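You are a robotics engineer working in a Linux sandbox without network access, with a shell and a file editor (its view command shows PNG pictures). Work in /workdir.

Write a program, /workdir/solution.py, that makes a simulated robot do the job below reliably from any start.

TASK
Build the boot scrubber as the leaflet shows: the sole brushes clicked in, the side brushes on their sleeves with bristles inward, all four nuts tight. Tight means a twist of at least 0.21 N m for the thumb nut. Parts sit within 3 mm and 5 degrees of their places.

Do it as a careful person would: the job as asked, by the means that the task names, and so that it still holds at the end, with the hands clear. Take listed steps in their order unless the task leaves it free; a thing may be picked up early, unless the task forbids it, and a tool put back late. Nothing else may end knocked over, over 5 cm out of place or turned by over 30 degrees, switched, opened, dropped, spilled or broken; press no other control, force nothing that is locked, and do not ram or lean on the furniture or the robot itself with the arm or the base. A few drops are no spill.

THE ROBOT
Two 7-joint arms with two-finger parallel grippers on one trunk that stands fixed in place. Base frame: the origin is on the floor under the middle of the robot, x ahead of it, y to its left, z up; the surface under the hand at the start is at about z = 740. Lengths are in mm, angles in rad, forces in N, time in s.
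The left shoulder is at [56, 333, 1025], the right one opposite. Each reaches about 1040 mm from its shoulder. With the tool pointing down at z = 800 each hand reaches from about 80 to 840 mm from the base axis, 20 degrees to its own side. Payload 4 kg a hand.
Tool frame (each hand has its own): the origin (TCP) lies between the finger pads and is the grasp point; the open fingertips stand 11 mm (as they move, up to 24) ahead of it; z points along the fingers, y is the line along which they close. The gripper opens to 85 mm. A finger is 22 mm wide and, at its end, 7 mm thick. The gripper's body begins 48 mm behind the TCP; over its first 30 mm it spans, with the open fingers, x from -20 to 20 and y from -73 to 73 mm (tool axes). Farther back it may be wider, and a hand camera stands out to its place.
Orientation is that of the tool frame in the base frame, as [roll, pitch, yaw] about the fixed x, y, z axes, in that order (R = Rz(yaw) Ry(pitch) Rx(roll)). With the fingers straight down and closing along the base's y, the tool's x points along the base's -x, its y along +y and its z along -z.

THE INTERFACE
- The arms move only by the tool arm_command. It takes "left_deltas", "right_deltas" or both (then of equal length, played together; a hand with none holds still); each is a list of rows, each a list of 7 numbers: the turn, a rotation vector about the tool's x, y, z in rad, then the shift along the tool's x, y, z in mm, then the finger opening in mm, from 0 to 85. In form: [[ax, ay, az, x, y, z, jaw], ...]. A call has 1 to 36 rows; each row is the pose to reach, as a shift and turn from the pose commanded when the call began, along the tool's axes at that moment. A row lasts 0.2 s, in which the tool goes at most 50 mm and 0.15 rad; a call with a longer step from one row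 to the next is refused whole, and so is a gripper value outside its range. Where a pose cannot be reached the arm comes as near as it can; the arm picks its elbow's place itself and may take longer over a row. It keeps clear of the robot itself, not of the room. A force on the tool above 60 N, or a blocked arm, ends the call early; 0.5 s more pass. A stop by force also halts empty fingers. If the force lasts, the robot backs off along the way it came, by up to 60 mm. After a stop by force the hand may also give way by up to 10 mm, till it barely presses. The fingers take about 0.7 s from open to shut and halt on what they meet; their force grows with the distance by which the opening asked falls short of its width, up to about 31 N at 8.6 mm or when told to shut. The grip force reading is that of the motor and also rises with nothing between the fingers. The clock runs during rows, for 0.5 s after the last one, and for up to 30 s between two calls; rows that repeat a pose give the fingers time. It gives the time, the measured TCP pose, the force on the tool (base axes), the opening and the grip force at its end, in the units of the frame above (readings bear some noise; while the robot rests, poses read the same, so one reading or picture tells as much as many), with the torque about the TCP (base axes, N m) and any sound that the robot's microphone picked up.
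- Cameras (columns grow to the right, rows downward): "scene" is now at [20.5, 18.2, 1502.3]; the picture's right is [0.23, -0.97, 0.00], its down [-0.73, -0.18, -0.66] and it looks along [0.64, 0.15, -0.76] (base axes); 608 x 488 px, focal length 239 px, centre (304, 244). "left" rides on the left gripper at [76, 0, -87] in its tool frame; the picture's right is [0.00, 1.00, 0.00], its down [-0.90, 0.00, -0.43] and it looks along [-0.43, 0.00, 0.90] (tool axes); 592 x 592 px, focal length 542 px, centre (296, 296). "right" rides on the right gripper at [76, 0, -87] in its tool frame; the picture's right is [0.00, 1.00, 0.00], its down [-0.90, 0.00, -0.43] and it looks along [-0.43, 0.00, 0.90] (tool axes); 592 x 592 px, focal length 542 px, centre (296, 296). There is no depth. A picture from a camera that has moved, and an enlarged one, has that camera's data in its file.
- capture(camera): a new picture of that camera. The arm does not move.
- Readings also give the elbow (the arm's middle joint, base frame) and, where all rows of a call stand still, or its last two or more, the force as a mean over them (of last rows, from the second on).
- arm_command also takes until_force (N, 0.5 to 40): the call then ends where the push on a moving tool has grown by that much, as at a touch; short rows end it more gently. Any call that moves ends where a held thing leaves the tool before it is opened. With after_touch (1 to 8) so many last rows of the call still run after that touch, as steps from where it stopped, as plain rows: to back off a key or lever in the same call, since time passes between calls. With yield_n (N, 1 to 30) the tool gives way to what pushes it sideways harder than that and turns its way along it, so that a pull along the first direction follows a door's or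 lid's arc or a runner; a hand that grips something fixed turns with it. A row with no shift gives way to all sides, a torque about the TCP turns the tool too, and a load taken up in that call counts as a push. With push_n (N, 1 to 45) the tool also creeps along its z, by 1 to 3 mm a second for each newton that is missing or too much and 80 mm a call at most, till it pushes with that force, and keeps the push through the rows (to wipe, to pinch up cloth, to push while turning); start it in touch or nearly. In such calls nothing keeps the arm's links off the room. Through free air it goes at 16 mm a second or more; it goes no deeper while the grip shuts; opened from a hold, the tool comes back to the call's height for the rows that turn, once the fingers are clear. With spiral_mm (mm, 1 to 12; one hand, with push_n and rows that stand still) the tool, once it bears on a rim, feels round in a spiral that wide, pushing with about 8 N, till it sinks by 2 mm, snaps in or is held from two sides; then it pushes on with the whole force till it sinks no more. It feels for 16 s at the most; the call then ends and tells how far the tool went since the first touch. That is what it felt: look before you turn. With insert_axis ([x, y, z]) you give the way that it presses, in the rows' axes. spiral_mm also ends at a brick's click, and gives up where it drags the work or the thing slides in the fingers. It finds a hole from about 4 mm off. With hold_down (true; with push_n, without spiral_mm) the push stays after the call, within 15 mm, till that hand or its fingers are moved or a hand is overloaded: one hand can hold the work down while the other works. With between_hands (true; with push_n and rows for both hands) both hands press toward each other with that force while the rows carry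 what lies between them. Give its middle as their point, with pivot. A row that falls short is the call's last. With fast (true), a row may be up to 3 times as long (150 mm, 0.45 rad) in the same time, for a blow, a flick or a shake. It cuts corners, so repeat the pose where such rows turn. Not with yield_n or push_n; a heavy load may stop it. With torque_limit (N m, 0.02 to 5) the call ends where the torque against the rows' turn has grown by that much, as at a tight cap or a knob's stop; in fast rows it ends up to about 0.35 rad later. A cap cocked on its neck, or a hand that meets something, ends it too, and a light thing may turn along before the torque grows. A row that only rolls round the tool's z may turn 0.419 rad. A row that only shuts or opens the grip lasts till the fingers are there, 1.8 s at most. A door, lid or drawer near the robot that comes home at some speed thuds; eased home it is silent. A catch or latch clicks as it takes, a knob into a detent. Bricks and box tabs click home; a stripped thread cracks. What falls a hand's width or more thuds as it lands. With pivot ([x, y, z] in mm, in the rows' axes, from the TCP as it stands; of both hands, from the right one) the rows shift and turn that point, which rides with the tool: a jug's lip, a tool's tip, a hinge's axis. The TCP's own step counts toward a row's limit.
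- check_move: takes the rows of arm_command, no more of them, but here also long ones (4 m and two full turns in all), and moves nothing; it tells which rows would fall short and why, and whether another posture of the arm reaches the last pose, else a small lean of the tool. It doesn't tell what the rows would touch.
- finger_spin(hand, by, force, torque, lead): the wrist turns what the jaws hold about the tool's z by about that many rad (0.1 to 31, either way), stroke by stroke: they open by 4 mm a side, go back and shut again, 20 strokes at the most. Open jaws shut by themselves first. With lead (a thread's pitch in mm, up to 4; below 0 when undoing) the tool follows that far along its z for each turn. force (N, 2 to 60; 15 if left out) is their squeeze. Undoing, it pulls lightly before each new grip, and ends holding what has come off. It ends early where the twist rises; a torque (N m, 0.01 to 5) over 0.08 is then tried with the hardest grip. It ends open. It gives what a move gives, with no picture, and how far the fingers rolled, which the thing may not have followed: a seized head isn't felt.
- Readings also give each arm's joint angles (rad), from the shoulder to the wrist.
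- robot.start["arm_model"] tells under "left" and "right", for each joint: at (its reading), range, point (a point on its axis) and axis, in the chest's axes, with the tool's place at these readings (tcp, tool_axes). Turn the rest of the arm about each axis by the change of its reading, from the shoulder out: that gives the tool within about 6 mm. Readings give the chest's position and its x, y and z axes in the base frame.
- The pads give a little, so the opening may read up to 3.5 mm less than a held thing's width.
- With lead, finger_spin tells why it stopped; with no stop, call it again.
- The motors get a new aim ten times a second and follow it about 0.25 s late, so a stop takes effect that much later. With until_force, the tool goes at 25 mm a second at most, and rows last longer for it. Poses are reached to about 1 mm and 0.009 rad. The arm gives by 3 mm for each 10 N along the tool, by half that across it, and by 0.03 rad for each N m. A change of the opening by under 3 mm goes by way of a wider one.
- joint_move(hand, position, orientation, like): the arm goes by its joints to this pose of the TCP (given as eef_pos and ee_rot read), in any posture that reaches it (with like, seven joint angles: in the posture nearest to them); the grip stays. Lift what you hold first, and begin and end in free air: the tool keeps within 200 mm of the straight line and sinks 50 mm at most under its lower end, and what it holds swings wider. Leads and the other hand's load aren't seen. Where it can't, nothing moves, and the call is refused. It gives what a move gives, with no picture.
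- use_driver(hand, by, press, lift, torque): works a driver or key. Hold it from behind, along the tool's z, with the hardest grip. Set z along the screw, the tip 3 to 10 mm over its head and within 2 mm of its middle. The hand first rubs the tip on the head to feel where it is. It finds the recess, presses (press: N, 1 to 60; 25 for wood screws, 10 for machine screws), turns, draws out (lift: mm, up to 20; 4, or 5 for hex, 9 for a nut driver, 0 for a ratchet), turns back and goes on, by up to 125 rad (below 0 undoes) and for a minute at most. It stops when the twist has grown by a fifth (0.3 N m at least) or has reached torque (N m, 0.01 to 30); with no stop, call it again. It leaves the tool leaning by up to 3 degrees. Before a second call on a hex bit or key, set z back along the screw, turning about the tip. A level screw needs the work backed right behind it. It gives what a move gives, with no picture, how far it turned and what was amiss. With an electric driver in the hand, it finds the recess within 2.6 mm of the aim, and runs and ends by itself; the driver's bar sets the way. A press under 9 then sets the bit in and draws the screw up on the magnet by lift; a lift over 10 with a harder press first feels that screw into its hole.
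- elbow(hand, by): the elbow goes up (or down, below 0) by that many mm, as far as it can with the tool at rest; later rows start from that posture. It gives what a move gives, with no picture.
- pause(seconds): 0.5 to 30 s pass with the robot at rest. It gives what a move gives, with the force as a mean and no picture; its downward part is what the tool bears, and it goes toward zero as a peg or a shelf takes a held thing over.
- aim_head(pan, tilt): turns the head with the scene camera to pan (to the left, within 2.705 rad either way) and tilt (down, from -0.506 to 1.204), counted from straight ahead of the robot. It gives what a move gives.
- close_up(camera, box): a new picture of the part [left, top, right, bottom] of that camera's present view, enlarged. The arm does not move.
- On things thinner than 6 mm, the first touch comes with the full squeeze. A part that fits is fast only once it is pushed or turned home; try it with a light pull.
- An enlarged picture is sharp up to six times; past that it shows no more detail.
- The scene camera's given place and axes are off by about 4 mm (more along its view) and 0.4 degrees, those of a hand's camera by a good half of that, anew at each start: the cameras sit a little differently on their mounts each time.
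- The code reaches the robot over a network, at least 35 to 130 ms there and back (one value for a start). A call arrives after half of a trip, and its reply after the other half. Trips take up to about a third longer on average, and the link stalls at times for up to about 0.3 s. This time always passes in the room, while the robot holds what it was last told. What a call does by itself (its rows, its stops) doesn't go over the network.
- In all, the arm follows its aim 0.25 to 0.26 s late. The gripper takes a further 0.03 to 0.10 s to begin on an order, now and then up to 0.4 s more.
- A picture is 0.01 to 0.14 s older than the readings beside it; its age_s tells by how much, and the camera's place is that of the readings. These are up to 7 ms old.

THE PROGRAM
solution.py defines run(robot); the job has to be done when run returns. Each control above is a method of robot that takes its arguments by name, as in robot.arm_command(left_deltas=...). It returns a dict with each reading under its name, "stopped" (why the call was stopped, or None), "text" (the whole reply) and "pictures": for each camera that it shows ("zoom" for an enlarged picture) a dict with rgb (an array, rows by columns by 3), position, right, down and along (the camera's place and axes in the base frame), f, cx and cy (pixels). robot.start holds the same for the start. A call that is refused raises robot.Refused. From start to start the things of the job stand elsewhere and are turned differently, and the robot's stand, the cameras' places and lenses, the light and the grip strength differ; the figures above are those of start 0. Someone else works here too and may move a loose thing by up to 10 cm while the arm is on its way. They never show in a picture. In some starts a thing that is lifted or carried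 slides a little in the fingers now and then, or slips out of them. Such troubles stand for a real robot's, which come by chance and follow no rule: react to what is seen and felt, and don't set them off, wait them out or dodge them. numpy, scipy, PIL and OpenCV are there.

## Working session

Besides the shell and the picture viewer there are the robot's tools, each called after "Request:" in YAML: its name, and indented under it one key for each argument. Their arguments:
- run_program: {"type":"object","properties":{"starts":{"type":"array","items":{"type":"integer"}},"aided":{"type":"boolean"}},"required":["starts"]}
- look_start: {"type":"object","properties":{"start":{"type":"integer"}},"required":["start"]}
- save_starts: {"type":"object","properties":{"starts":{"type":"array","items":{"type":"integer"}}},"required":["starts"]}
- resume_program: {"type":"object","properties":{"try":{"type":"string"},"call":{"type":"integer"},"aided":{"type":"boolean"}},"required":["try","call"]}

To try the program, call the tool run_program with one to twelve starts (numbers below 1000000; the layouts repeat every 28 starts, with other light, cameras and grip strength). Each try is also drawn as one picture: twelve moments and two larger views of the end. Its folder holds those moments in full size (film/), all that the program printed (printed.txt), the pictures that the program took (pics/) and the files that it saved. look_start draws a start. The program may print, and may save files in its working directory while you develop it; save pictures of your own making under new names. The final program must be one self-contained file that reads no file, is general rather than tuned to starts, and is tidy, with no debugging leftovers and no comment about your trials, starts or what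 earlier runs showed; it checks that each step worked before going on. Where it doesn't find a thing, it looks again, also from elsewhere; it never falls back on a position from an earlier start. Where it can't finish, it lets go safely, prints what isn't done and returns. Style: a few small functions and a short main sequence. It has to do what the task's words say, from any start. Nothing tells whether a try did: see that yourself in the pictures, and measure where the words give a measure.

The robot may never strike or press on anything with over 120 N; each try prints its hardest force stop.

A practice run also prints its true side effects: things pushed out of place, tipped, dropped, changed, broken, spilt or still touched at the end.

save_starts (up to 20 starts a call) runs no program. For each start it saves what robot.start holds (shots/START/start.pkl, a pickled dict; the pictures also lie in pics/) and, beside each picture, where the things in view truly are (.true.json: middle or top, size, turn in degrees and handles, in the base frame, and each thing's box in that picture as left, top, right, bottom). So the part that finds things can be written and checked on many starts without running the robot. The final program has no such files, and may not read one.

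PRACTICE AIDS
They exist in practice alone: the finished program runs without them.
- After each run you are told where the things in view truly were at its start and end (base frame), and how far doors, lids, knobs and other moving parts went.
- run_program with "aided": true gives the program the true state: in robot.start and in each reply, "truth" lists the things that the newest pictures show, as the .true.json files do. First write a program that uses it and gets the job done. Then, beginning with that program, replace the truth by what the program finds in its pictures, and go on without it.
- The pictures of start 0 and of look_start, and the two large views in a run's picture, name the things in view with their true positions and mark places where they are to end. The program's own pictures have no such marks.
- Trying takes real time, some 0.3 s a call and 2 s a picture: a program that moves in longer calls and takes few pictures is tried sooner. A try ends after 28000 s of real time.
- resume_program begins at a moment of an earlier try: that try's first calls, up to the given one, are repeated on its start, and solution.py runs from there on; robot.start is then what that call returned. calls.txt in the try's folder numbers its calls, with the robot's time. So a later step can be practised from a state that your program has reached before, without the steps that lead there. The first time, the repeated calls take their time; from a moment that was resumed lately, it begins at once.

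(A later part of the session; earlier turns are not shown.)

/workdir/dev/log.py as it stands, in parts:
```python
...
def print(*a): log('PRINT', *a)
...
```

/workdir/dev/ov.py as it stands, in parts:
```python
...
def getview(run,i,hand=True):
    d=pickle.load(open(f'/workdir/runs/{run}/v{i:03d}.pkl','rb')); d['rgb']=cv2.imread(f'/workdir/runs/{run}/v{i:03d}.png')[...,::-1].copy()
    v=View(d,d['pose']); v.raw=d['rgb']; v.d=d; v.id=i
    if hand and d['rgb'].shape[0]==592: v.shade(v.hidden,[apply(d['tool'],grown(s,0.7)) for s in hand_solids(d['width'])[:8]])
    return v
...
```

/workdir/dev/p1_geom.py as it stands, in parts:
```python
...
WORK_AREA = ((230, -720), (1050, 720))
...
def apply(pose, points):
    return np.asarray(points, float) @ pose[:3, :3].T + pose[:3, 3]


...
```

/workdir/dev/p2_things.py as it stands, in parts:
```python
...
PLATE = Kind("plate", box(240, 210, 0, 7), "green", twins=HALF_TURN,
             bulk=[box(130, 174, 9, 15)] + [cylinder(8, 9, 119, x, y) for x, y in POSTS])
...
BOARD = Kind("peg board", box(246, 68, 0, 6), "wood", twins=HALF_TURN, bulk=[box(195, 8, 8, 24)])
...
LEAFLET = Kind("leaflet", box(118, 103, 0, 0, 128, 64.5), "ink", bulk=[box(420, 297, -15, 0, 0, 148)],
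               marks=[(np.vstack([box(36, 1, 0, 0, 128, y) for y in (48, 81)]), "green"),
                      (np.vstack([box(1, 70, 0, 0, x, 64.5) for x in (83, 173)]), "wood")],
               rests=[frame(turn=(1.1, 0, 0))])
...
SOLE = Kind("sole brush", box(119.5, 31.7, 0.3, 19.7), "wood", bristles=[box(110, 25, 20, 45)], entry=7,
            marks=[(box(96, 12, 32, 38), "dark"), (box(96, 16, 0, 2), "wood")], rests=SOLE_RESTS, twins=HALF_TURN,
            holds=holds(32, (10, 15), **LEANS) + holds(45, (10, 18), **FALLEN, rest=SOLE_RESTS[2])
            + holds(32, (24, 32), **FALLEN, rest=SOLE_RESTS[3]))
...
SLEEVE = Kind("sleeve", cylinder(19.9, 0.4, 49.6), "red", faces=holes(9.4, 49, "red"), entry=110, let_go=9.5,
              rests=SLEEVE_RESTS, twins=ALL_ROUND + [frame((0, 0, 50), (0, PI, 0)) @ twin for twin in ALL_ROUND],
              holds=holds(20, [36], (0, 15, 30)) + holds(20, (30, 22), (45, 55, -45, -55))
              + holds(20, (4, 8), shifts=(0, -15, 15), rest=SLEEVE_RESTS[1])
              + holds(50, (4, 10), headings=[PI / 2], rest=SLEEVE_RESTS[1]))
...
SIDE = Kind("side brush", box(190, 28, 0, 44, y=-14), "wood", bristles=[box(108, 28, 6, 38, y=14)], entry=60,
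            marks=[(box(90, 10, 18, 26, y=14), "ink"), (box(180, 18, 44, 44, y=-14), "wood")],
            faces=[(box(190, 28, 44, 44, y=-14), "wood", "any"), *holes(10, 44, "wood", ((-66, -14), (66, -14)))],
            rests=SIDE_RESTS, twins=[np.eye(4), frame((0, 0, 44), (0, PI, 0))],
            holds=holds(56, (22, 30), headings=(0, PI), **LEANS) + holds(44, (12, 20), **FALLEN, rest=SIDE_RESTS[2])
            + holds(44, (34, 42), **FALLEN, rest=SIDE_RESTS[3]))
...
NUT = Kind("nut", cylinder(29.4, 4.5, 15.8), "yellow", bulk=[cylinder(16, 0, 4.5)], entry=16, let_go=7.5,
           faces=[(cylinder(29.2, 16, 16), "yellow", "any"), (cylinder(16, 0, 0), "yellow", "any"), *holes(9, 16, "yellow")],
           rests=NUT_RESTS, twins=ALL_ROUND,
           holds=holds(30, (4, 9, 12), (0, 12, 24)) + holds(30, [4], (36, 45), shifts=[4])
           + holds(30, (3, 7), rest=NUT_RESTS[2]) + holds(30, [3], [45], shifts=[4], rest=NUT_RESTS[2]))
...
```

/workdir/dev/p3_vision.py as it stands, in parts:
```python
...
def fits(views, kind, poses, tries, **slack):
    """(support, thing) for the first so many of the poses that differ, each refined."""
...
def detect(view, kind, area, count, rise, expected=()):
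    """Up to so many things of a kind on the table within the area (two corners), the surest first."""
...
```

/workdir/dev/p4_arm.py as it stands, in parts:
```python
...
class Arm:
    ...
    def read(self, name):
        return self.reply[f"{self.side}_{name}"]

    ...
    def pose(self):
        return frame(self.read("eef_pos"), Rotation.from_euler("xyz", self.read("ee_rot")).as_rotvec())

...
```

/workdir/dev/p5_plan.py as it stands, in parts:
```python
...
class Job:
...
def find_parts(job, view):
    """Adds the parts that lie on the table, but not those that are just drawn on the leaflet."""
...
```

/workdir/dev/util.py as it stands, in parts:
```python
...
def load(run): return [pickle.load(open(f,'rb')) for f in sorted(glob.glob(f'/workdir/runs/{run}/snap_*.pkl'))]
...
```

```bash
cd /workdir; cat > dev/ts.py <<'E'
"""ts.py run...: find_parts on the saved survey views; prints what disagrees with the truth"""
import sys,glob,time; runs=sys.argv[1:]; sys.argv=['x']
exec(open('/workdir/dev/ov.py').read().split("if __name__")[0]); exec(open('/workdir/dev/p5_plan.py').read())
KN={'sole brush':SOLE,'spacer sleeve':SLEEVE,'side brush':SIDE,'thumb nut':NUT}
MID={SOLE:(0,0,22.5),SLEEVE:(0,0,25),SIDE:(0,0,22),NUT:(0,0,8)}
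def rank(t): return int(np.argmin([min(np.linalg.norm((r@w)[2,:3]-t.pose[2,:3]) for w in t.kind.twins) for r in t.kind.rests]))
for spec in runs:
    run,ids=spec.split(':')
    F=pickle.load(open(f'/workdir/runs/{run}/fits.pkl','rb'))
    for i in map(int,ids.split(',')):
        v=getview(run,i); v.pose=[f for f in F if f['ids']==[i]][-1]['cams'][0]; t0=time.time()
        job=Job.__new__(Job); job.arms=[]; job.loose=[]; job.refuted=[]; job.filled=[]
        job.plate=detect(v,PLATE,WORK_AREA,1,1.)[0]; job.fixtures=detect(v,LEAFLET,WORK_AREA,1,.1)+detect(v,BOARD,WORK_AREA,1,.1)
        find_parts(job,v); T=[t for t in v.d['truth'] if t['name'] in KN]; out=[]
        for th in job.loose:
            m=apply(th.pose,MID[th.kind]); e=min([np.linalg.norm(m-t['centre']) for t in T if KN[t['name']] is th.kind],default=999)
            if e>7 or rank(th): out.append(f'{th.kind.name[:4]}{m.round()}r{rank(th)}e{e:.0f}')
        miss=[(t['name'][:8],t['centre'],t['tilt']) for t in T if not any(np.linalg.norm(apply(th.pose,MID[th.kind])-t['centre'])<20 for th in job.loose)]
        print(run,i,f'{time.time()-t0:.0f}s',len(job.fixtures),len(job.loose),*out,'MISS' if miss else '',*miss,flush=True)
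E
(python dev/ts.py 013_start0:2,16 013_start1:2,16 013_start13:2,16 013_start4:16,23 > /tmp/a.txt 2>&1 &  python dev/ts.py 013_start22:2,16 013_start26:2,16,50 011_start2:2,16 >/tmp/b.txt 2>&1; wait); cat /tmp/a.txt /tmp/b.txt; nproc
```

```text
013_start0 2 24s 2 13 side[ 446. -294.  762.]r0e8 side[ 560. -134.  762.]r0e8 sole[375. 359. 762.]r0e8 sole[476. 546. 762.]r0e9 sole[481. 411. 762.]r0e8 slee[662. 176. 765.]r0e9 slee[323. 407. 765.]r0e8 slee[603. 230. 765.]r0e9 slee[345. 181. 765.]r0e7 nut[681.  80. 748.]r0e9 nut[334.  11. 748.]r0e8 nut[649.  23. 748.]r0e8 nut[ 628. -355.  748.]r0e9 
013_start0 16 24s 2 13 
013_start1 2 24s 2 13 side[ 615. -567.  762.]r0e29 MISS ('side bru', [605.0, -540.0, 762.0], 0)
013_start1 16 24s 2 13 
013_start13 2 20s 2 13 side[ 540. -351.  762.]r0e21 side[ 487. -140.  762.]r0e11 sole[460. 301. 762.]r0e11 sole[656. 311. 763.]r0e12 sole[687. 120. 762.]r0e12 slee[692. 373. 765.]r0e13 slee[373. 531. 765.]r0e11 slee[448. 402. 765.]r0e11 slee[474. 535. 750.]r1e13 nut[ 639. -107.  748.]r0e12 nut[ 722. -193.  748.]r0e14 nut[726. -53. 748.]r0e13 nut[ 732. -115.  748.]r0e13 MISS ('side bru', [519.0, -352.0, 762.0], 0)
013_start13 16 21s 2 13 side[ 544. -363.  762.]r0e27 slee[481. 527. 750.]r1e3 MISS ('side bru', [519.0, -352.0, 762.0], 0)
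013_start4 16 30s 2 13 
013_start4 23 32s 2 13 sole[ 539. -197.  800.]r1e439 MISS ('sole bru', [542.0, 299.0, 759.0], 102)
013_start22 2 26s 2 13 side[472. -99. 762.]r0e10 side[ 528. -350.  762.]r0e14 sole[505. 244. 762.]r0e8 sole[746. 240. 762.]r0e11 sole[782. 418. 762.]r0e12 slee[554. 147. 765.]r0e9 slee[624. 154. 765.]r0e10 slee[652. 231. 765.]r0e10 nut[485.  75. 748.]r0e8 nut[ 640. -209.  748.]r0e14 nut[ 626. -435.  748.]r0e17 nut[ 741. -499.  748.]r0e20 MISS ('thumb nu', [749.0, -518.0, 748.0], 0)
013_start22 16 23s 2 13 
013_start26 2 22s 2 13 side[ 531. -429.  762.]r0e10 side[ 674. -269.  762.]r0e9 slee[592. 282. 765.]r0e10 slee[480. 348. 750.]r1e2 nut[ 847. -308.  748.]r0e11 nut[ 646. -388.  748.]r0e10 nut[ 737. -402.  748.]r0e11 nut[ 845. -432.  748.]r0e13 
013_start26 16 23s 2 13 slee[593. 281. 765.]r0e10 slee[481. 347. 750.]r1e1 
013_start26 50 19s 2 13 sole[588.  -9. 763.]r3e2 sole[ 528. -583.  762.]r3e388 slee[592. 283. 765.]r0e11 slee[479. 349. 750.]r1e3 MISS ('sole bru', [626.0, -207.0, 772.0], 0)
011_start2 2 21s 2 13 
011_start2 16 23s 2 13 side[ 818. -385.  762.]r0e28 MISS ('side bru', [792.0, -395.0, 762.0], 0)
2
```

```bash
cd /workdir && ls && ls dev && cat dev/mk.sh && cat dev/p1_geom.py dev/p2_things.py
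```

```text
__pycache__
dev
mont.py
pics
runs
shots
solution.py
start0
tab.py
ba.py
ba0.pkl
c1.py
cmp.py
e1.py
e2.py
e3.py
e4.py
e5.py
exp.py
lg.sh
lib0.py
log.py
map.py
mk.sh
notight.py
ov.py
p1_geom.py
p2_things.py
p3_vision.py
p4_arm.py
p5_plan.py
p6_job.py
reach.py
sub.py
sum.sh
t.py
th.py
tp.py
tpa.sh
ts.py
tv.py
util.py
vis0.py
#!/bin/sh
# mk.sh [extra files]  -> solution.py
cd /workdir/dev && cat p1_geom.py p2_things.py p3_vision.py p4_arm.py p5_plan.py p6_job.py "$@" > ../solution.py && python -m py_compile ../solution.py && wc -l ../solution.py
"""Builds the boot scrubber: sole brushes, sleeves, side brushes, thumb nuts. Lengths in mm, angles in rad."""
from contextlib import suppress
from copy import copy
from dataclasses import dataclass, field, replace
from itertools import islice, product

import cv2
import numpy as np
from scipy.optimize import least_squares
from scipy.spatial import KDTree
from scipy.spatial.transform import Rotation

PI = np.pi
TABLE = 740.0
LOOK_HEIGHT = TABLE + 175
WORK_AREA = ((230, -720), (1050, 720))
UPPER_ARM, FOREARM, HAND = 420.9, 314.4, 309.5
HOME_JOINTS = [-0.74, 0.4, 0.0, 1.7, 0.0, 1.05, 0.0]
NUT_TORQUE, THREAD_PITCH = 0.3, 1.25


class Trouble(Exception):
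    """A step did not work out."""


# ---------------------------------------------------------------- geometry

def frame(shift=(0, 0, 0), turn=(0, 0, 0)):
    pose = np.eye(4)
    pose[:3, :3] = cv2.Rodrigues(np.array(turn, float))[0]
    pose[:3, 3] = shift
    return pose


def flat(x, y, z, yaw=0.0):
    return frame((x, y, z), (0, 0, yaw))


def apply(pose, points):
    return np.asarray(points, float) @ pose[:3, :3].T + pose[:3, 3]


def raised(pose, height):
    return flat(0, 0, height) @ pose


def distance(pose, other):
    return np.linalg.norm(pose[:3, 3] - other[:3, 3])


def unit(vector):
    return vector / (np.linalg.norm(vector) + 1e-9)


def wrap(angle):
    return (angle + PI) % (2 * PI) - PI


def tool_pose(point, heading, lean=(0, 0)):
    """Fingers down, the camera looking toward the heading, then leaned about the tool's x and y."""
    return flat(*point, heading) @ np.diag([-1.0, 1, -1, 1]) @ frame(turn=(*lean, 0))


def heading_and_lean(pose):
    """The inverse of tool_pose."""
    up = -pose[:3, 2]
    swing = unit(np.cross([0, 0, 1], up)) * np.arccos(np.clip(up[2], -1, 1))
    level = frame(turn=-swing) @ pose
    return np.arctan2(-level[0, 1], level[1, 1]), (level[:3, :3].T @ swing)[:2]


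def fingertip(opening):
    """How far the fingertips stand ahead of the TCP."""
    return np.sqrt(57.15 ** 2 - (opening / 2 - 5.2) ** 2) - 32.6


def prism(outline, low, high):
    """A convex solid, given as points round its foot and its top."""
    return np.array([[*point, z] for z in (low, high) for point in outline], float)


def box(length, width, low, high, x=0, y=0):
    corners = np.array([[1, 1], [-1, 1], [-1, -1], [1, -1], [1, 1]]) * [length / 2, width / 2] + [x, y]
    sides = [np.linspace(a, b, int(np.linalg.norm(b - a) / 9) + 1, endpoint=False)
             for a, b in zip(corners, corners[1:])]
    return prism(np.vstack(sides), low, high)


def cylinder(diameter, low, high, x=0, y=0):
    angles = np.linspace(0, 2 * PI, 36, endpoint=False)
    return prism(np.c_[np.cos(angles), np.sin(angles)] * diameter / 2 + [x, y], low, high)


def grown(solid, margin):
    middle, half = solid.mean(0), np.ptp(solid, axis=0) / 2 + 1e-6
    return middle + (solid - middle) * np.maximum(1 + margin / half, 0)


def filled(solid):
    """Points all through a solid."""
    middle, size = solid.mean(0), np.ptp(solid, axis=0)
    layers = product(np.linspace(1, 0.2, int(min(size[:2]) / 20) + 1), np.linspace(-1, 1, int(size[2] / 14) + 2))
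    return np.vstack([middle + (solid[:len(solid) // 2] - middle) * [across, across, up] for across, up in layers])


# ---------------------------------------------------------------- the things

@dataclass(eq=False)
class Hold:
    """A way to grip a thing."""
    cost: float
    tool: np.ndarray    # in the thing's frame
    width: float
    opening: float
    plain: bool         # fit for putting the thing into its place


@dataclass(eq=False)
class Kind:
    name: str
    body: np.ndarray
    colour: str
    marks: list = field(default_factory=list)      # (points, colour) that tell it from other things
    faces: list = field(default_factory=list)      # (outline on its top or foot, colour within, colour without)
    bristles: list = field(default_factory=list)
    bulk: list = field(default_factory=list)       # further solids to keep clear of
    rests: list = field(default_factory=lambda: [np.eye(4)])    # ways to lie on the table, the most useful first
    twins: list = field(default_factory=lambda: [np.eye(4)])    # turns that leave it as it is
    holds: list = field(default_factory=list)
    entry: float = 0                               # height over its seat at which it first meets its place
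    let_go: float = 0                              # height over its seat at which it is let go

    def __post_init__(self):
        self.cloud = np.vstack([filled(solid) for solid in (self.body, *self.bristles, *self.bulk)])
        self.footprint = self.cloud[np.unique((self.cloud / 12).round(), axis=0, return_index=True)[1]]
        self.size = np.ptp(self.body, axis=0).max()
        self.grain = np.clip(self.size / 30, 3.5, 8)
        self.holds.sort(key=lambda hold: hold.cost)

    def holds_for(self, rank):
        """The holds in which it can be put down in that rest."""
        def suits(tool):
            return tool[2, 2] < -0.5 and abs(tool[2, 1]) < 0.45

        return [hold for hold in self.holds if any(suits(self.rests[rank] @ twin @ hold.tool) for twin in self.twins)]

    def turns(self, rest, step):
        """The rest, turned on the table in every way that makes a difference."""
        def same(yaw):
            return any(abs(rest @ twin - flat(0, 0, 0, yaw) @ rest)[:3, :3].max() < 0.01 for twin in self.twins)

        period = next(yaw for yaw in (PI / 8, PI, 2 * PI) if same(yaw))
        return [flat(0, 0, 0, yaw) @ rest for yaw in (np.arange(0, period, step) if period > 1 else [0])]


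@dataclass(eq=False)
class Thing:
    kind: Kind
    pose: np.ndarray

    @property
    def cloud(self):
        return apply(self.pose, self.kind.cloud)

    @property
    def solids(self):
        return [apply(self.pose, solid) for solid in (self.kind.body, *self.kind.bristles)]

    @property
    def middle(self):
        return apply(self.pose, self.kind.body.mean(0))


def holes(diameter, height, colour, spots=((0, 0),)):
    return [(cylinder(diameter, z, z, *spot), "any", colour) for z in (0, height) for spot in spots]


def holds(width, heights, pitches=(0,), headings=(0,), shifts=(0,), rolls=(0,), rest=None):
    """Grips with the fingertips at those heights over the table, and so far from the middle toward the camera."""
    found = []
    for height, heading, shift, pitch, roll in product(heights, headings, shifts, np.radians(pitches), np.radians(rolls)):
        opening = width * np.cos(roll) + 45 * abs(np.sin(roll)) + 13
        lowest = 3 + 11 * abs(np.sin(pitch)) + (opening / 2 + 7) * abs(np.sin(roll))
        tool = (flat(0, 0, 0, heading) @ frame((-shift, 0, max(height, lowest)), (roll, 0, 0))
                @ tool_pose((0, 0, 0), 0, (0, pitch)) @ frame((0, 0, -fingertip(width))))
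        cost = 5 * abs(pitch) + 10 * abs(roll) + abs(shift) / 20 + abs(height - heights[0]) / 3
        plain = rest is None and pitch == roll == 0 and shift >= 0 and height == heights[0]
        found.append(Hold(cost, tool if rest is None else np.linalg.inv(rest) @ tool, width, opening, plain))
    return found


HALF_TURN = [np.eye(4), flat(0, 0, 0, PI)]
ALL_ROUND = [flat(0, 0, 0, yaw) for yaw in np.arange(16) * PI / 8]
LEANS = dict(pitches=(0, 12, 24, 36, 48), rolls=(0, -8, 8, -16, 16, -24, 24), shifts=(0, -25, 25))
FALLEN = dict(pitches=(0, 24, 45), headings=(0, PI), shifts=(0, -25, 25, -40))
POSTS = list(product((-92, 92), (-66, 66)))

PLATE = Kind("plate", box(240, 210, 0, 7), "green", twins=HALF_TURN,
             bulk=[box(130, 174, 9, 15)] + [cylinder(8, 9, 119, x, y) for x, y in POSTS])
FRAME = Kind("frame", box(127, 39, 9, 15), "green", twins=HALF_TURN, holds=holds(39, [11], (0, 12, 24)))
BOARD = Kind("peg board", box(246, 68, 0, 6), "wood", twins=HALF_TURN, bulk=[box(195, 8, 8, 24)])
# The leaflet is known by its dark picture of the scrubber from above.
LEAFLET = Kind("leaflet", box(118, 103, 0, 0, 128, 64.5), "ink", bulk=[box(420, 297, -15, 0, 0, 148)],
               marks=[(np.vstack([box(36, 1, 0, 0, 128, y) for y in (48, 81)]), "green"),
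                      (np.vstack([box(1, 70, 0, 0, x, 64.5) for x in (83, 173)]), "wood")],
               rests=[frame(turn=(1.1, 0, 0))])

# A part that has fallen over is righted by way of its second rest: on its end or edge.
SOLE_RESTS = [np.eye(4), frame((-22.5, 0, 60), (0, PI / 2, 0)), frame((0, 22.5, 16), (PI / 2, 0, 0)), frame((0, 0, 45), (PI, 0, 0))]
SOLE = Kind("sole brush", box(119.5, 31.7, 0.3, 19.7), "wood", bristles=[box(110, 25, 20, 45)], entry=7,
            marks=[(box(96, 12, 32, 38), "dark"), (box(96, 16, 0, 2), "wood")], rests=SOLE_RESTS, twins=HALF_TURN,
            holds=holds(32, (10, 15), **LEANS) + holds(45, (10, 18), **FALLEN, rest=SOLE_RESTS[2])
            + holds(32, (24, 32), **FALLEN, rest=SOLE_RESTS[3]))

SLEEVE_RESTS = [np.eye(4), frame((-25, 0, 10), (0, PI / 2, 0))]
SLEEVE = Kind("sleeve", cylinder(19.9, 0.4, 49.6), "red", faces=holes(9.4, 49, "red"), entry=110, let_go=9.5,
              rests=SLEEVE_RESTS, twins=ALL_ROUND + [frame((0, 0, 50), (0, PI, 0)) @ twin for twin in ALL_ROUND],
              holds=holds(20, [36], (0, 15, 30)) + holds(20, (30, 22), (45, 55, -45, -55))
              + holds(20, (4, 8), shifts=(0, -15, 15), rest=SLEEVE_RESTS[1])
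              + holds(50, (4, 10), headings=[PI / 2], rest=SLEEVE_RESTS[1]))

SIDE_RESTS = [np.eye(4), frame((-22, 0, 95), (0, PI / 2, 0)), frame((0, 22, 28), (PI / 2, 0, 0)), frame((0, -22, 28), (-PI / 2, 0, 0))]
SIDE = Kind("side brush", box(190, 28, 0, 44, y=-14), "wood", bristles=[box(108, 28, 6, 38, y=14)], entry=60,
            marks=[(box(90, 10, 18, 26, y=14), "ink"), (box(180, 18, 44, 44, y=-14), "wood")],
            faces=[(box(190, 28, 44, 44, y=-14), "wood", "any"), *holes(10, 44, "wood", ((-66, -14), (66, -14)))],
            rests=SIDE_RESTS, twins=[np.eye(4), frame((0, 0, 44), (0, PI, 0))],
            holds=holds(56, (22, 30), headings=(0, PI), **LEANS) + holds(44, (12, 20), **FALLEN, rest=SIDE_RESTS[2])
            + holds(44, (34, 42), **FALLEN, rest=SIDE_RESTS[3]))

NUT_RESTS = [np.eye(4), frame((-10, 0, 15), (0, PI / 2, 0)), frame((0, 0, 16), (PI, 0, 0))]
NUT = Kind("nut", cylinder(29.4, 4.5, 15.8), "yellow", bulk=[cylinder(16, 0, 4.5)], entry=16, let_go=7.5,
           faces=[(cylinder(29.2, 16, 16), "yellow", "any"), (cylinder(16, 0, 0), "yellow", "any"), *holes(9, 16, "yellow")],
           rests=NUT_RESTS, twins=ALL_ROUND,
           holds=holds(30, (4, 9, 12), (0, 12, 24)) + holds(30, [4], (36, 45), shifts=[4])
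           + holds(30, (3, 7), rest=NUT_RESTS[2]) + holds(30, [3], [45], shifts=[4], rest=NUT_RESTS[2]))

# Where the parts belong, in the plate's frame and in the leaflet's order.
PLACES = ([Thing(SOLE, flat(0, y, 9)) for y in (-66, 0, 66)] + [Thing(SLEEVE, flat(x, y, 9)) for x, y in POSTS]
          + [Thing(SIDE, flat(78 * side, 0, 59, side * PI / 2)) for side in (-1, 1)]
          + [Thing(NUT, flat(x, y, 103)) for x, y in POSTS])
```

```bash
cd /workdir && cat dev/p3_vision.py
```

```text
# ---------------------------------------------------------------- seeing

def camera_pose(picture):
    pose = np.eye(4)
    pose[:3] = np.column_stack([picture[key] for key in ("right", "down", "along", "position")])
    return pose


class View:
    """A white-balanced picture, sorted into colours, with its camera."""

    def __init__(self, picture, pose):
        self.pose, self.f = pose, picture["f"]
        self.centre = np.array([picture["cx"], picture["cy"]]) - 0.5
        pixels = picture["rgb"][::4, ::4].reshape(-1, 3).astype(float)
        greys = pixels[np.ptp(pixels, axis=1) <= 0.3 * pixels.max(1)]
        white = np.median(greys[greys.sum(1) >= np.percentile(greys.sum(1), 70)], axis=0)
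        self.rgb = (picture["rgb"] / (white + 1)).astype(np.float32)
        hue, saturation, value = cv2.split(cv2.cvtColor(cv2.GaussianBlur(self.rgb, (0, 0), 0.7), cv2.COLOR_RGB2HSV))
        warm = (hue > 15) & (hue < 62) & (saturation > 0.3) & (value > 0.2)
        self.colours = {
            "any": value >= 0,
            "dark": value < 0.28,
            "pale": (saturation < 0.2) & (value > 0.55),
            "ink": (saturation > 0.22) | (value < 0.4),
            "green": (hue > 85) & (hue < 168) & (saturation > 0.13) & (value > 0.08) & (value < 0.8),
            "red": ((hue < 14) | (hue > 345)) & (saturation > 0.4) & (value > 0.15),
            "wood": warm,
            "yellow": warm & (hue + 30 * saturation > 55.5),
        }
        self.hidden = np.zeros(value.shape, np.uint8)

    def project(self, points):
        local = (points - self.pose[:3, 3]) @ self.pose[:3, :3]
        return self.centre + self.f * local[..., :2] / np.maximum(local[..., 2:], 20)

    def read(self, mask, points, beyond=False):
        """The mask's value where the points show."""
        column, row = np.moveaxis(np.floor(self.project(points) + 0.5).astype(int), -1, 0)
        within = (column >= 0) & (row >= 0) & (column < mask.shape[1]) & (row < mask.shape[0])
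        return np.where(within, mask[row * within, column * within], beyond)

    def shade(self, mask, solids):
        for solid in solids:
            cv2.fillConvexPoly(mask, cv2.convexHull(self.project(solid).round().astype(np.int32)), 1)
        return mask


def sample(image, pixels):
    return cv2.remap(image.astype(np.float32), pixels.astype(np.float32), None, cv2.INTER_LINEAR)


def silhouette(view, solid):
    """Points of a solid along its outline in the picture, and the outline's outward normals there."""
    pixels = view.project(solid)
    start = cv2.convexHull(pixels.astype(np.float32), returnPoints=False)[:, 0]
    end = np.roll(start, -1)
    steps = pixels[end] - pixels[start]
    lengths = np.linalg.norm(steps, axis=1) + 1e-9
    ends = np.cumsum(lengths)
    along = np.linspace(0, ends[-1], int(np.clip(ends[-1] / 5, 30, 300)), endpoint=False)
    side = np.searchsorted(ends, along, "right")
    share = ((ends[side] - along) / lengths[side])[:, None]
    return share * solid[start[side]] + (1 - share) * solid[end[side]], (steps / lengths[:, None])[side, ::-1] * [1, -1]


def find_edges(view, pixels, normals, within, without, reach):
    """For each pixel, how far along its normal one colour gives way to the other (NaN if nowhere near)."""
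    offsets = np.arange(-reach - 4, reach + 4.1, 0.5)
    lines = pixels[:, None] + offsets[:, None] * normals[:, None]
    inner, outer = sample(within, lines), sample(without, lines)
    rgb = sum(sample(view.rgb, lines + aside * normals[:, None, ::-1] * [1, -1]) for aside in (-1, 0, 1)) / 3
    strength = (np.linalg.norm(rgb[:, 9:-7] - rgb[:, 7:-9], axis=2) * np.exp(-0.5 * (offsets[8:-8] / (reach + 1)) ** 2)
                * np.minimum(inner[:, 3:-13], inner[:, 1:-15]) * np.minimum(outer[:, 13:-3], outer[:, 15:-1]))
    best = strength.argmax(1) + 8
    slopes = np.diff(rgb[np.arange(len(pixels))[:, None], best[:, None] + np.arange(-4, 5)], axis=1)
    weights = np.maximum((slopes * slopes[:, 2:6].sum(1, keepdims=True)).sum(2), 0) ** 2 + 1e-15
    found = offsets[best] + weights @ np.arange(-1.75, 2, 0.5) / weights.sum(1)
    return np.where(strength.max(1) > 0.025, found, np.nan)


def match_outline(view, kind, pose, reach):
    """The kind's outline points that should show, with their normals and the pixels of the edges near them."""
    colours, matches = view.colours, []
    reach = int(2 + reach * view.f / distance(pose, view.pose))
    covered = view.shade(view.hidden.copy(), Thing(kind, pose).solids[1:])
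    rim = colours["wood" if kind is NUT else kind.colour]
    outlines = [(kind.body, rim, np.where(rim, 0.25, 1 - 0.4 * colours["dark"]), covered)]
    for face, within, without in kind.faces:
        if unit(view.pose[:3, 3] - apply(pose, face.mean(0))) @ pose[:3, 2] * (1 if face[0, 2] else -1) > 0.4:
            outlines.append((face, colours[within], colours[without], view.hidden))
    for solid, within, without, hidden in outlines:
        points, normals = silhouette(view, apply(pose, solid))
        pixels = view.project(points)
        pixels += find_edges(view, pixels, normals, within, without, reach)[:, None] * normals
        matches.append(np.c_[apply(np.linalg.inv(pose), points), normals, pixels][view.read(hidden, points, 1) == 0])
    return np.vstack(matches)


def misses(view, pose, matches):
    """In pixels, how far each outline point lies from its edge; large where it has none."""
    gaps = ((view.project(apply(pose, matches[:, :3])) - matches[:, 5:]) * matches[:, 3:5]).sum(1)
    return np.nan_to_num(gaps, nan=50)


def fit_outline(views, kind, place, spread, reach):
    """Finds the numbers, each about 0 give or take its spread, for which the pose place(numbers, view) fits.

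    Also returns the share of the outline that bears them out in the worst view (of four or more, the second worst).
    """
    def gaps(scaled):
        return [misses(view, place(scaled * spread, view), found) for view, found in zip(views, matches)]

    def residuals(scaled):
        miss = np.concatenate(gaps(scaled)) / (0.6 + near)
        return np.r_[(0.6 + near) * np.sign(miss) * np.sqrt(np.log1p(miss ** 2)), scaled]

    best = np.zeros(len(spread))
    for near in reach * np.array([1, 0.6, 0.3, 0.12, 0.05]):
        matches = [match_outline(view, kind, place(best * spread, view), near) for view in views]
        best = least_squares(residuals, best, x_scale="jac", max_nfev=12).x
    hits = [abs(gap) < 1 + 0.4 * view.f / distance(place(best * spread, view), view.pose)
            for view, gap in zip(views, gaps(best))]
    return best * spread, sorted(hit.sum() / max(len(hit), 12) for hit in hits)[len(hits) // 4]


def refine(views, thing, reach=8.0, rise=0.01, tilt=1e-5):
    """The better pose of a thing that may be about so much off sideways, upward and in tilt, and how well that fits."""
    def place(numbers, _=None):
        return frame(thing.middle + numbers[:3], numbers[3:]) @ flat(*-thing.middle) @ thing.pose

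    numbers, support = fit_outline(views, thing.kind, place, np.array([reach, reach, rise, tilt, tilt, reach / 50]), reach)
    return place(numbers), support


def candidates(views, kind, turns, middles):
    """Poses, each one of the turns about one of the middles, at which the kind's colours show; the likeliest first."""
    def share(colour, points, beyond=False):
        return np.mean([view.read(mask[colour], points, beyond) for view, mask in zip(views, masks)], axis=(0, -1))

    masks = [dict(colours, own=colours[kind.colour] | (colours["dark"] | colours["wood"]) & bool(kind.bristles),
                  new=colours[kind.colour] & (view.hidden == 0)) for view in views for colours in [view.colours]]
    toward = unit(sum(unit(view.pose[:3, 3] - middles.mean(0)) for view in views))
    middles, centre, ranked = middles[share("own", middles[:, None]) > 0.7], kind.body.mean(0), []
    middles = middles[share("new", middles[:, None] + grown(kind.body, -2)[::8] - centre) > 0] if len(views) > 1 else middles
    for turn in turns:
        spots, score = middles - apply(turn, centre), np.ones(len(middles))
        for points, colour in [*kind.marks, (grown(kind.body, -kind.grain), "own")]:
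            if np.sign(round(points[:, 2].mean() - centre[2])) * turn[:3, 2] @ toward > -0.3:
                score = score * share(colour, spots[:, None] + apply(turn, points[::len(points) // 24 + 1]))
                spots, score = spots[score > 0.5], score[score > 0.5]
        alone = 1 - share("own", spots[:, None] + apply(turn, grown(kind.body, kind.grain)), True)
        ranks = score ** 2 * alone * np.minimum(4 * share("new", spots[:, None] + apply(turn, grown(kind.body, -2))), 1)
        ranked += [(rank, spot, turn) for rank, spot in zip(ranks, spots) if rank > 0.12]
    ranked.sort(key=lambda entry: -entry[0])
    return np.array([flat(*spot) @ turn for _, spot, turn in ranked[:20000]]).reshape(-1, 4, 4)


def fits(views, kind, poses, tries, **slack):
    """(support, thing) for the first so many of the poses that differ, each refined."""
    found, marks = [], np.c_[kind.body[::len(kind.body) // 4], np.ones(4)].T
    while len(poses) and len(found) < tries:
        pose, support = refine(views, Thing(kind, poses[0]), **slack)
        found.append((support, Thing(kind, pose)))
        taken = views[0].shade(np.zeros_like(views[0].hidden), [apply(pose, kind.body)] * int(support > 0.85))
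        unlike = np.min([abs((poses - poses[0] @ twin) @ marks).max(axis=(1, 2)) for twin in kind.twins], axis=0)
        poses = poses[(unlike > 12 + kind.size / 12) & (views[0].read(taken, (poses @ marks.mean(1))[:, :3]) == 0)]
    return found


def detect(view, kind, area, count, rise, expected=()):
    """Up to so many things of a kind on the table within the area (two corners), the surest first."""
    ranked = [(support + 0.02, thing) for pose in expected for support, thing in fits([view], kind, pose[None], 1, rise=rise)]
    for rank, rest in enumerate(kind.rests):
        level = TABLE + apply(rest, kind.body.mean(0))[2]
        grid = np.mgrid[area[0][0]:area[1][0]:kind.grain, area[0][1]:area[1][1]:kind.grain, level:level + 1].reshape(3, -1).T
        poses = candidates([view], kind, kind.turns(rest, 0.2 if kind.size < 60 else 0.09), grid)
        ranked += [(support - 0.04 * (rank > 0), thing) for support, thing in fits([view], kind, poses, count + 4, rise=rise)]
    found, taken = [], view.hidden.copy()
    for support, thing in sorted(ranked, key=lambda fit: -fit[0]):
        if support > 0.62 and not view.read(taken, thing.middle, 1):
            found.append(thing)
            view.shade(taken, thing.solids[:1])
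    return found[:count]


def detect_stray(views, kind, spot, obstacles):
    """A thing of this kind near the spot that lies on anything and in any way, or None."""
    grid = np.mgrid[-200:200:kind.grain, -200:200:kind.grain, 8:135:6].reshape(3, -1).T + [*spot[:2], TABLE]
    grid = grid[KDTree(obstacles).query(grid, distance_upper_bound=7)[0] > 7]
    rests = [frame(turn=(0, pitch, 0)) @ frame(turn=(roll, 0, 0))
             for pitch in np.radians([0, -18, 18, -36, 36] if kind.bristles else [0])
             for roll in np.arange(0, 2 * PI, PI / 4 if kind.bristles else PI / 8)]
    poses = candidates(views, kind, [flat(0, 0, 0, yaw) @ rest for yaw in np.arange(0, PI, 0.15) for rest in rests], grid)
    support, thing = max(fits(views, kind, poses, 16, rise=8, tilt=0.3), key=lambda fit: fit[0], default=(0, None))
    return thing if support > 0.6 else None


def table_extent(view, points):
    """Two corners of the stretch of table on which the points lie, carried on to its sides."""
    extent = np.array([points.min(0), points.max(0)])[:, :2]
    for corner, step in zip(extent, (-10, 10)):
        line = np.c_[extent[0, 0] + np.arange(100, 450, 10), np.zeros(35), np.full(35, TABLE)]
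        while view.read(view.colours["pale"], line + [0, corner[1] + 3 * step, 0]).mean() > 0.3:
            corner[1] += step
    return extent


def table_view(robot, correction):
    """One sharp picture of the whole table, pieced together from close-ups of the scene camera."""
    whole, scale = robot.capture(camera="scene")["pictures"]["scene"], 2.6
    mosaic = {key: whole[key] * scale for key in ("f", "cx", "cy")}
    mosaic["rgb"] = cv2.resize(whole["rgb"], None, fx=scale, fy=scale, interpolation=cv2.INTER_CUBIC)
    view = View(whole, camera_pose(whole) @ correction)
    for y in (420, -420, 0):
        corners = view.project(np.array([(x, y + side, z) for x, z in ((270, TABLE), (980, 850)) for side in (-280, 280)]))
        corners = corners.clip(0, whole["rgb"].shape[1::-1])
        part = robot.close_up(camera="scene", box=[*map(int, corners.min(0)), *map(int, corners.max(0))])["pictures"]["zoom"]
        zoom = mosaic["f"] / part["f"]
        shift = [mosaic[key] - 0.5 - zoom * (part[key] - 0.5) for key in ("cx", "cy")]
        cv2.warpAffine(part["rgb"], np.c_[np.eye(2) * zoom, shift], mosaic["rgb"].shape[1::-1], mosaic["rgb"],
                       borderMode=cv2.BORDER_TRANSPARENT)
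    return View(mosaic, view.pose)


def calibrate(views, plate, plate_slack, mount_slack):
    """The plate's pose and the correction to the camera's mount with which the pictures agree."""
    def moved(numbers):
        return plate.pose @ flat(*numbers[:2], 0, numbers[2])

    def place(numbers, view):
        return view.pose @ frame(numbers[3:6], numbers[6:]) @ np.linalg.inv(view.pose) @ moved(numbers)

    spread = np.r_[plate_slack * np.array([1, 1, 0.005]), mount_slack * np.array([.5, .5, 1, .001, .001, .001])]
    numbers, support = fit_outline(views, plate.kind, place, spread, 15)
    if support < 0.5:
        raise Trouble("the plate is not where it was")
    return moved(numbers), np.linalg.inv(frame(numbers[3:6], numbers[6:]))
```

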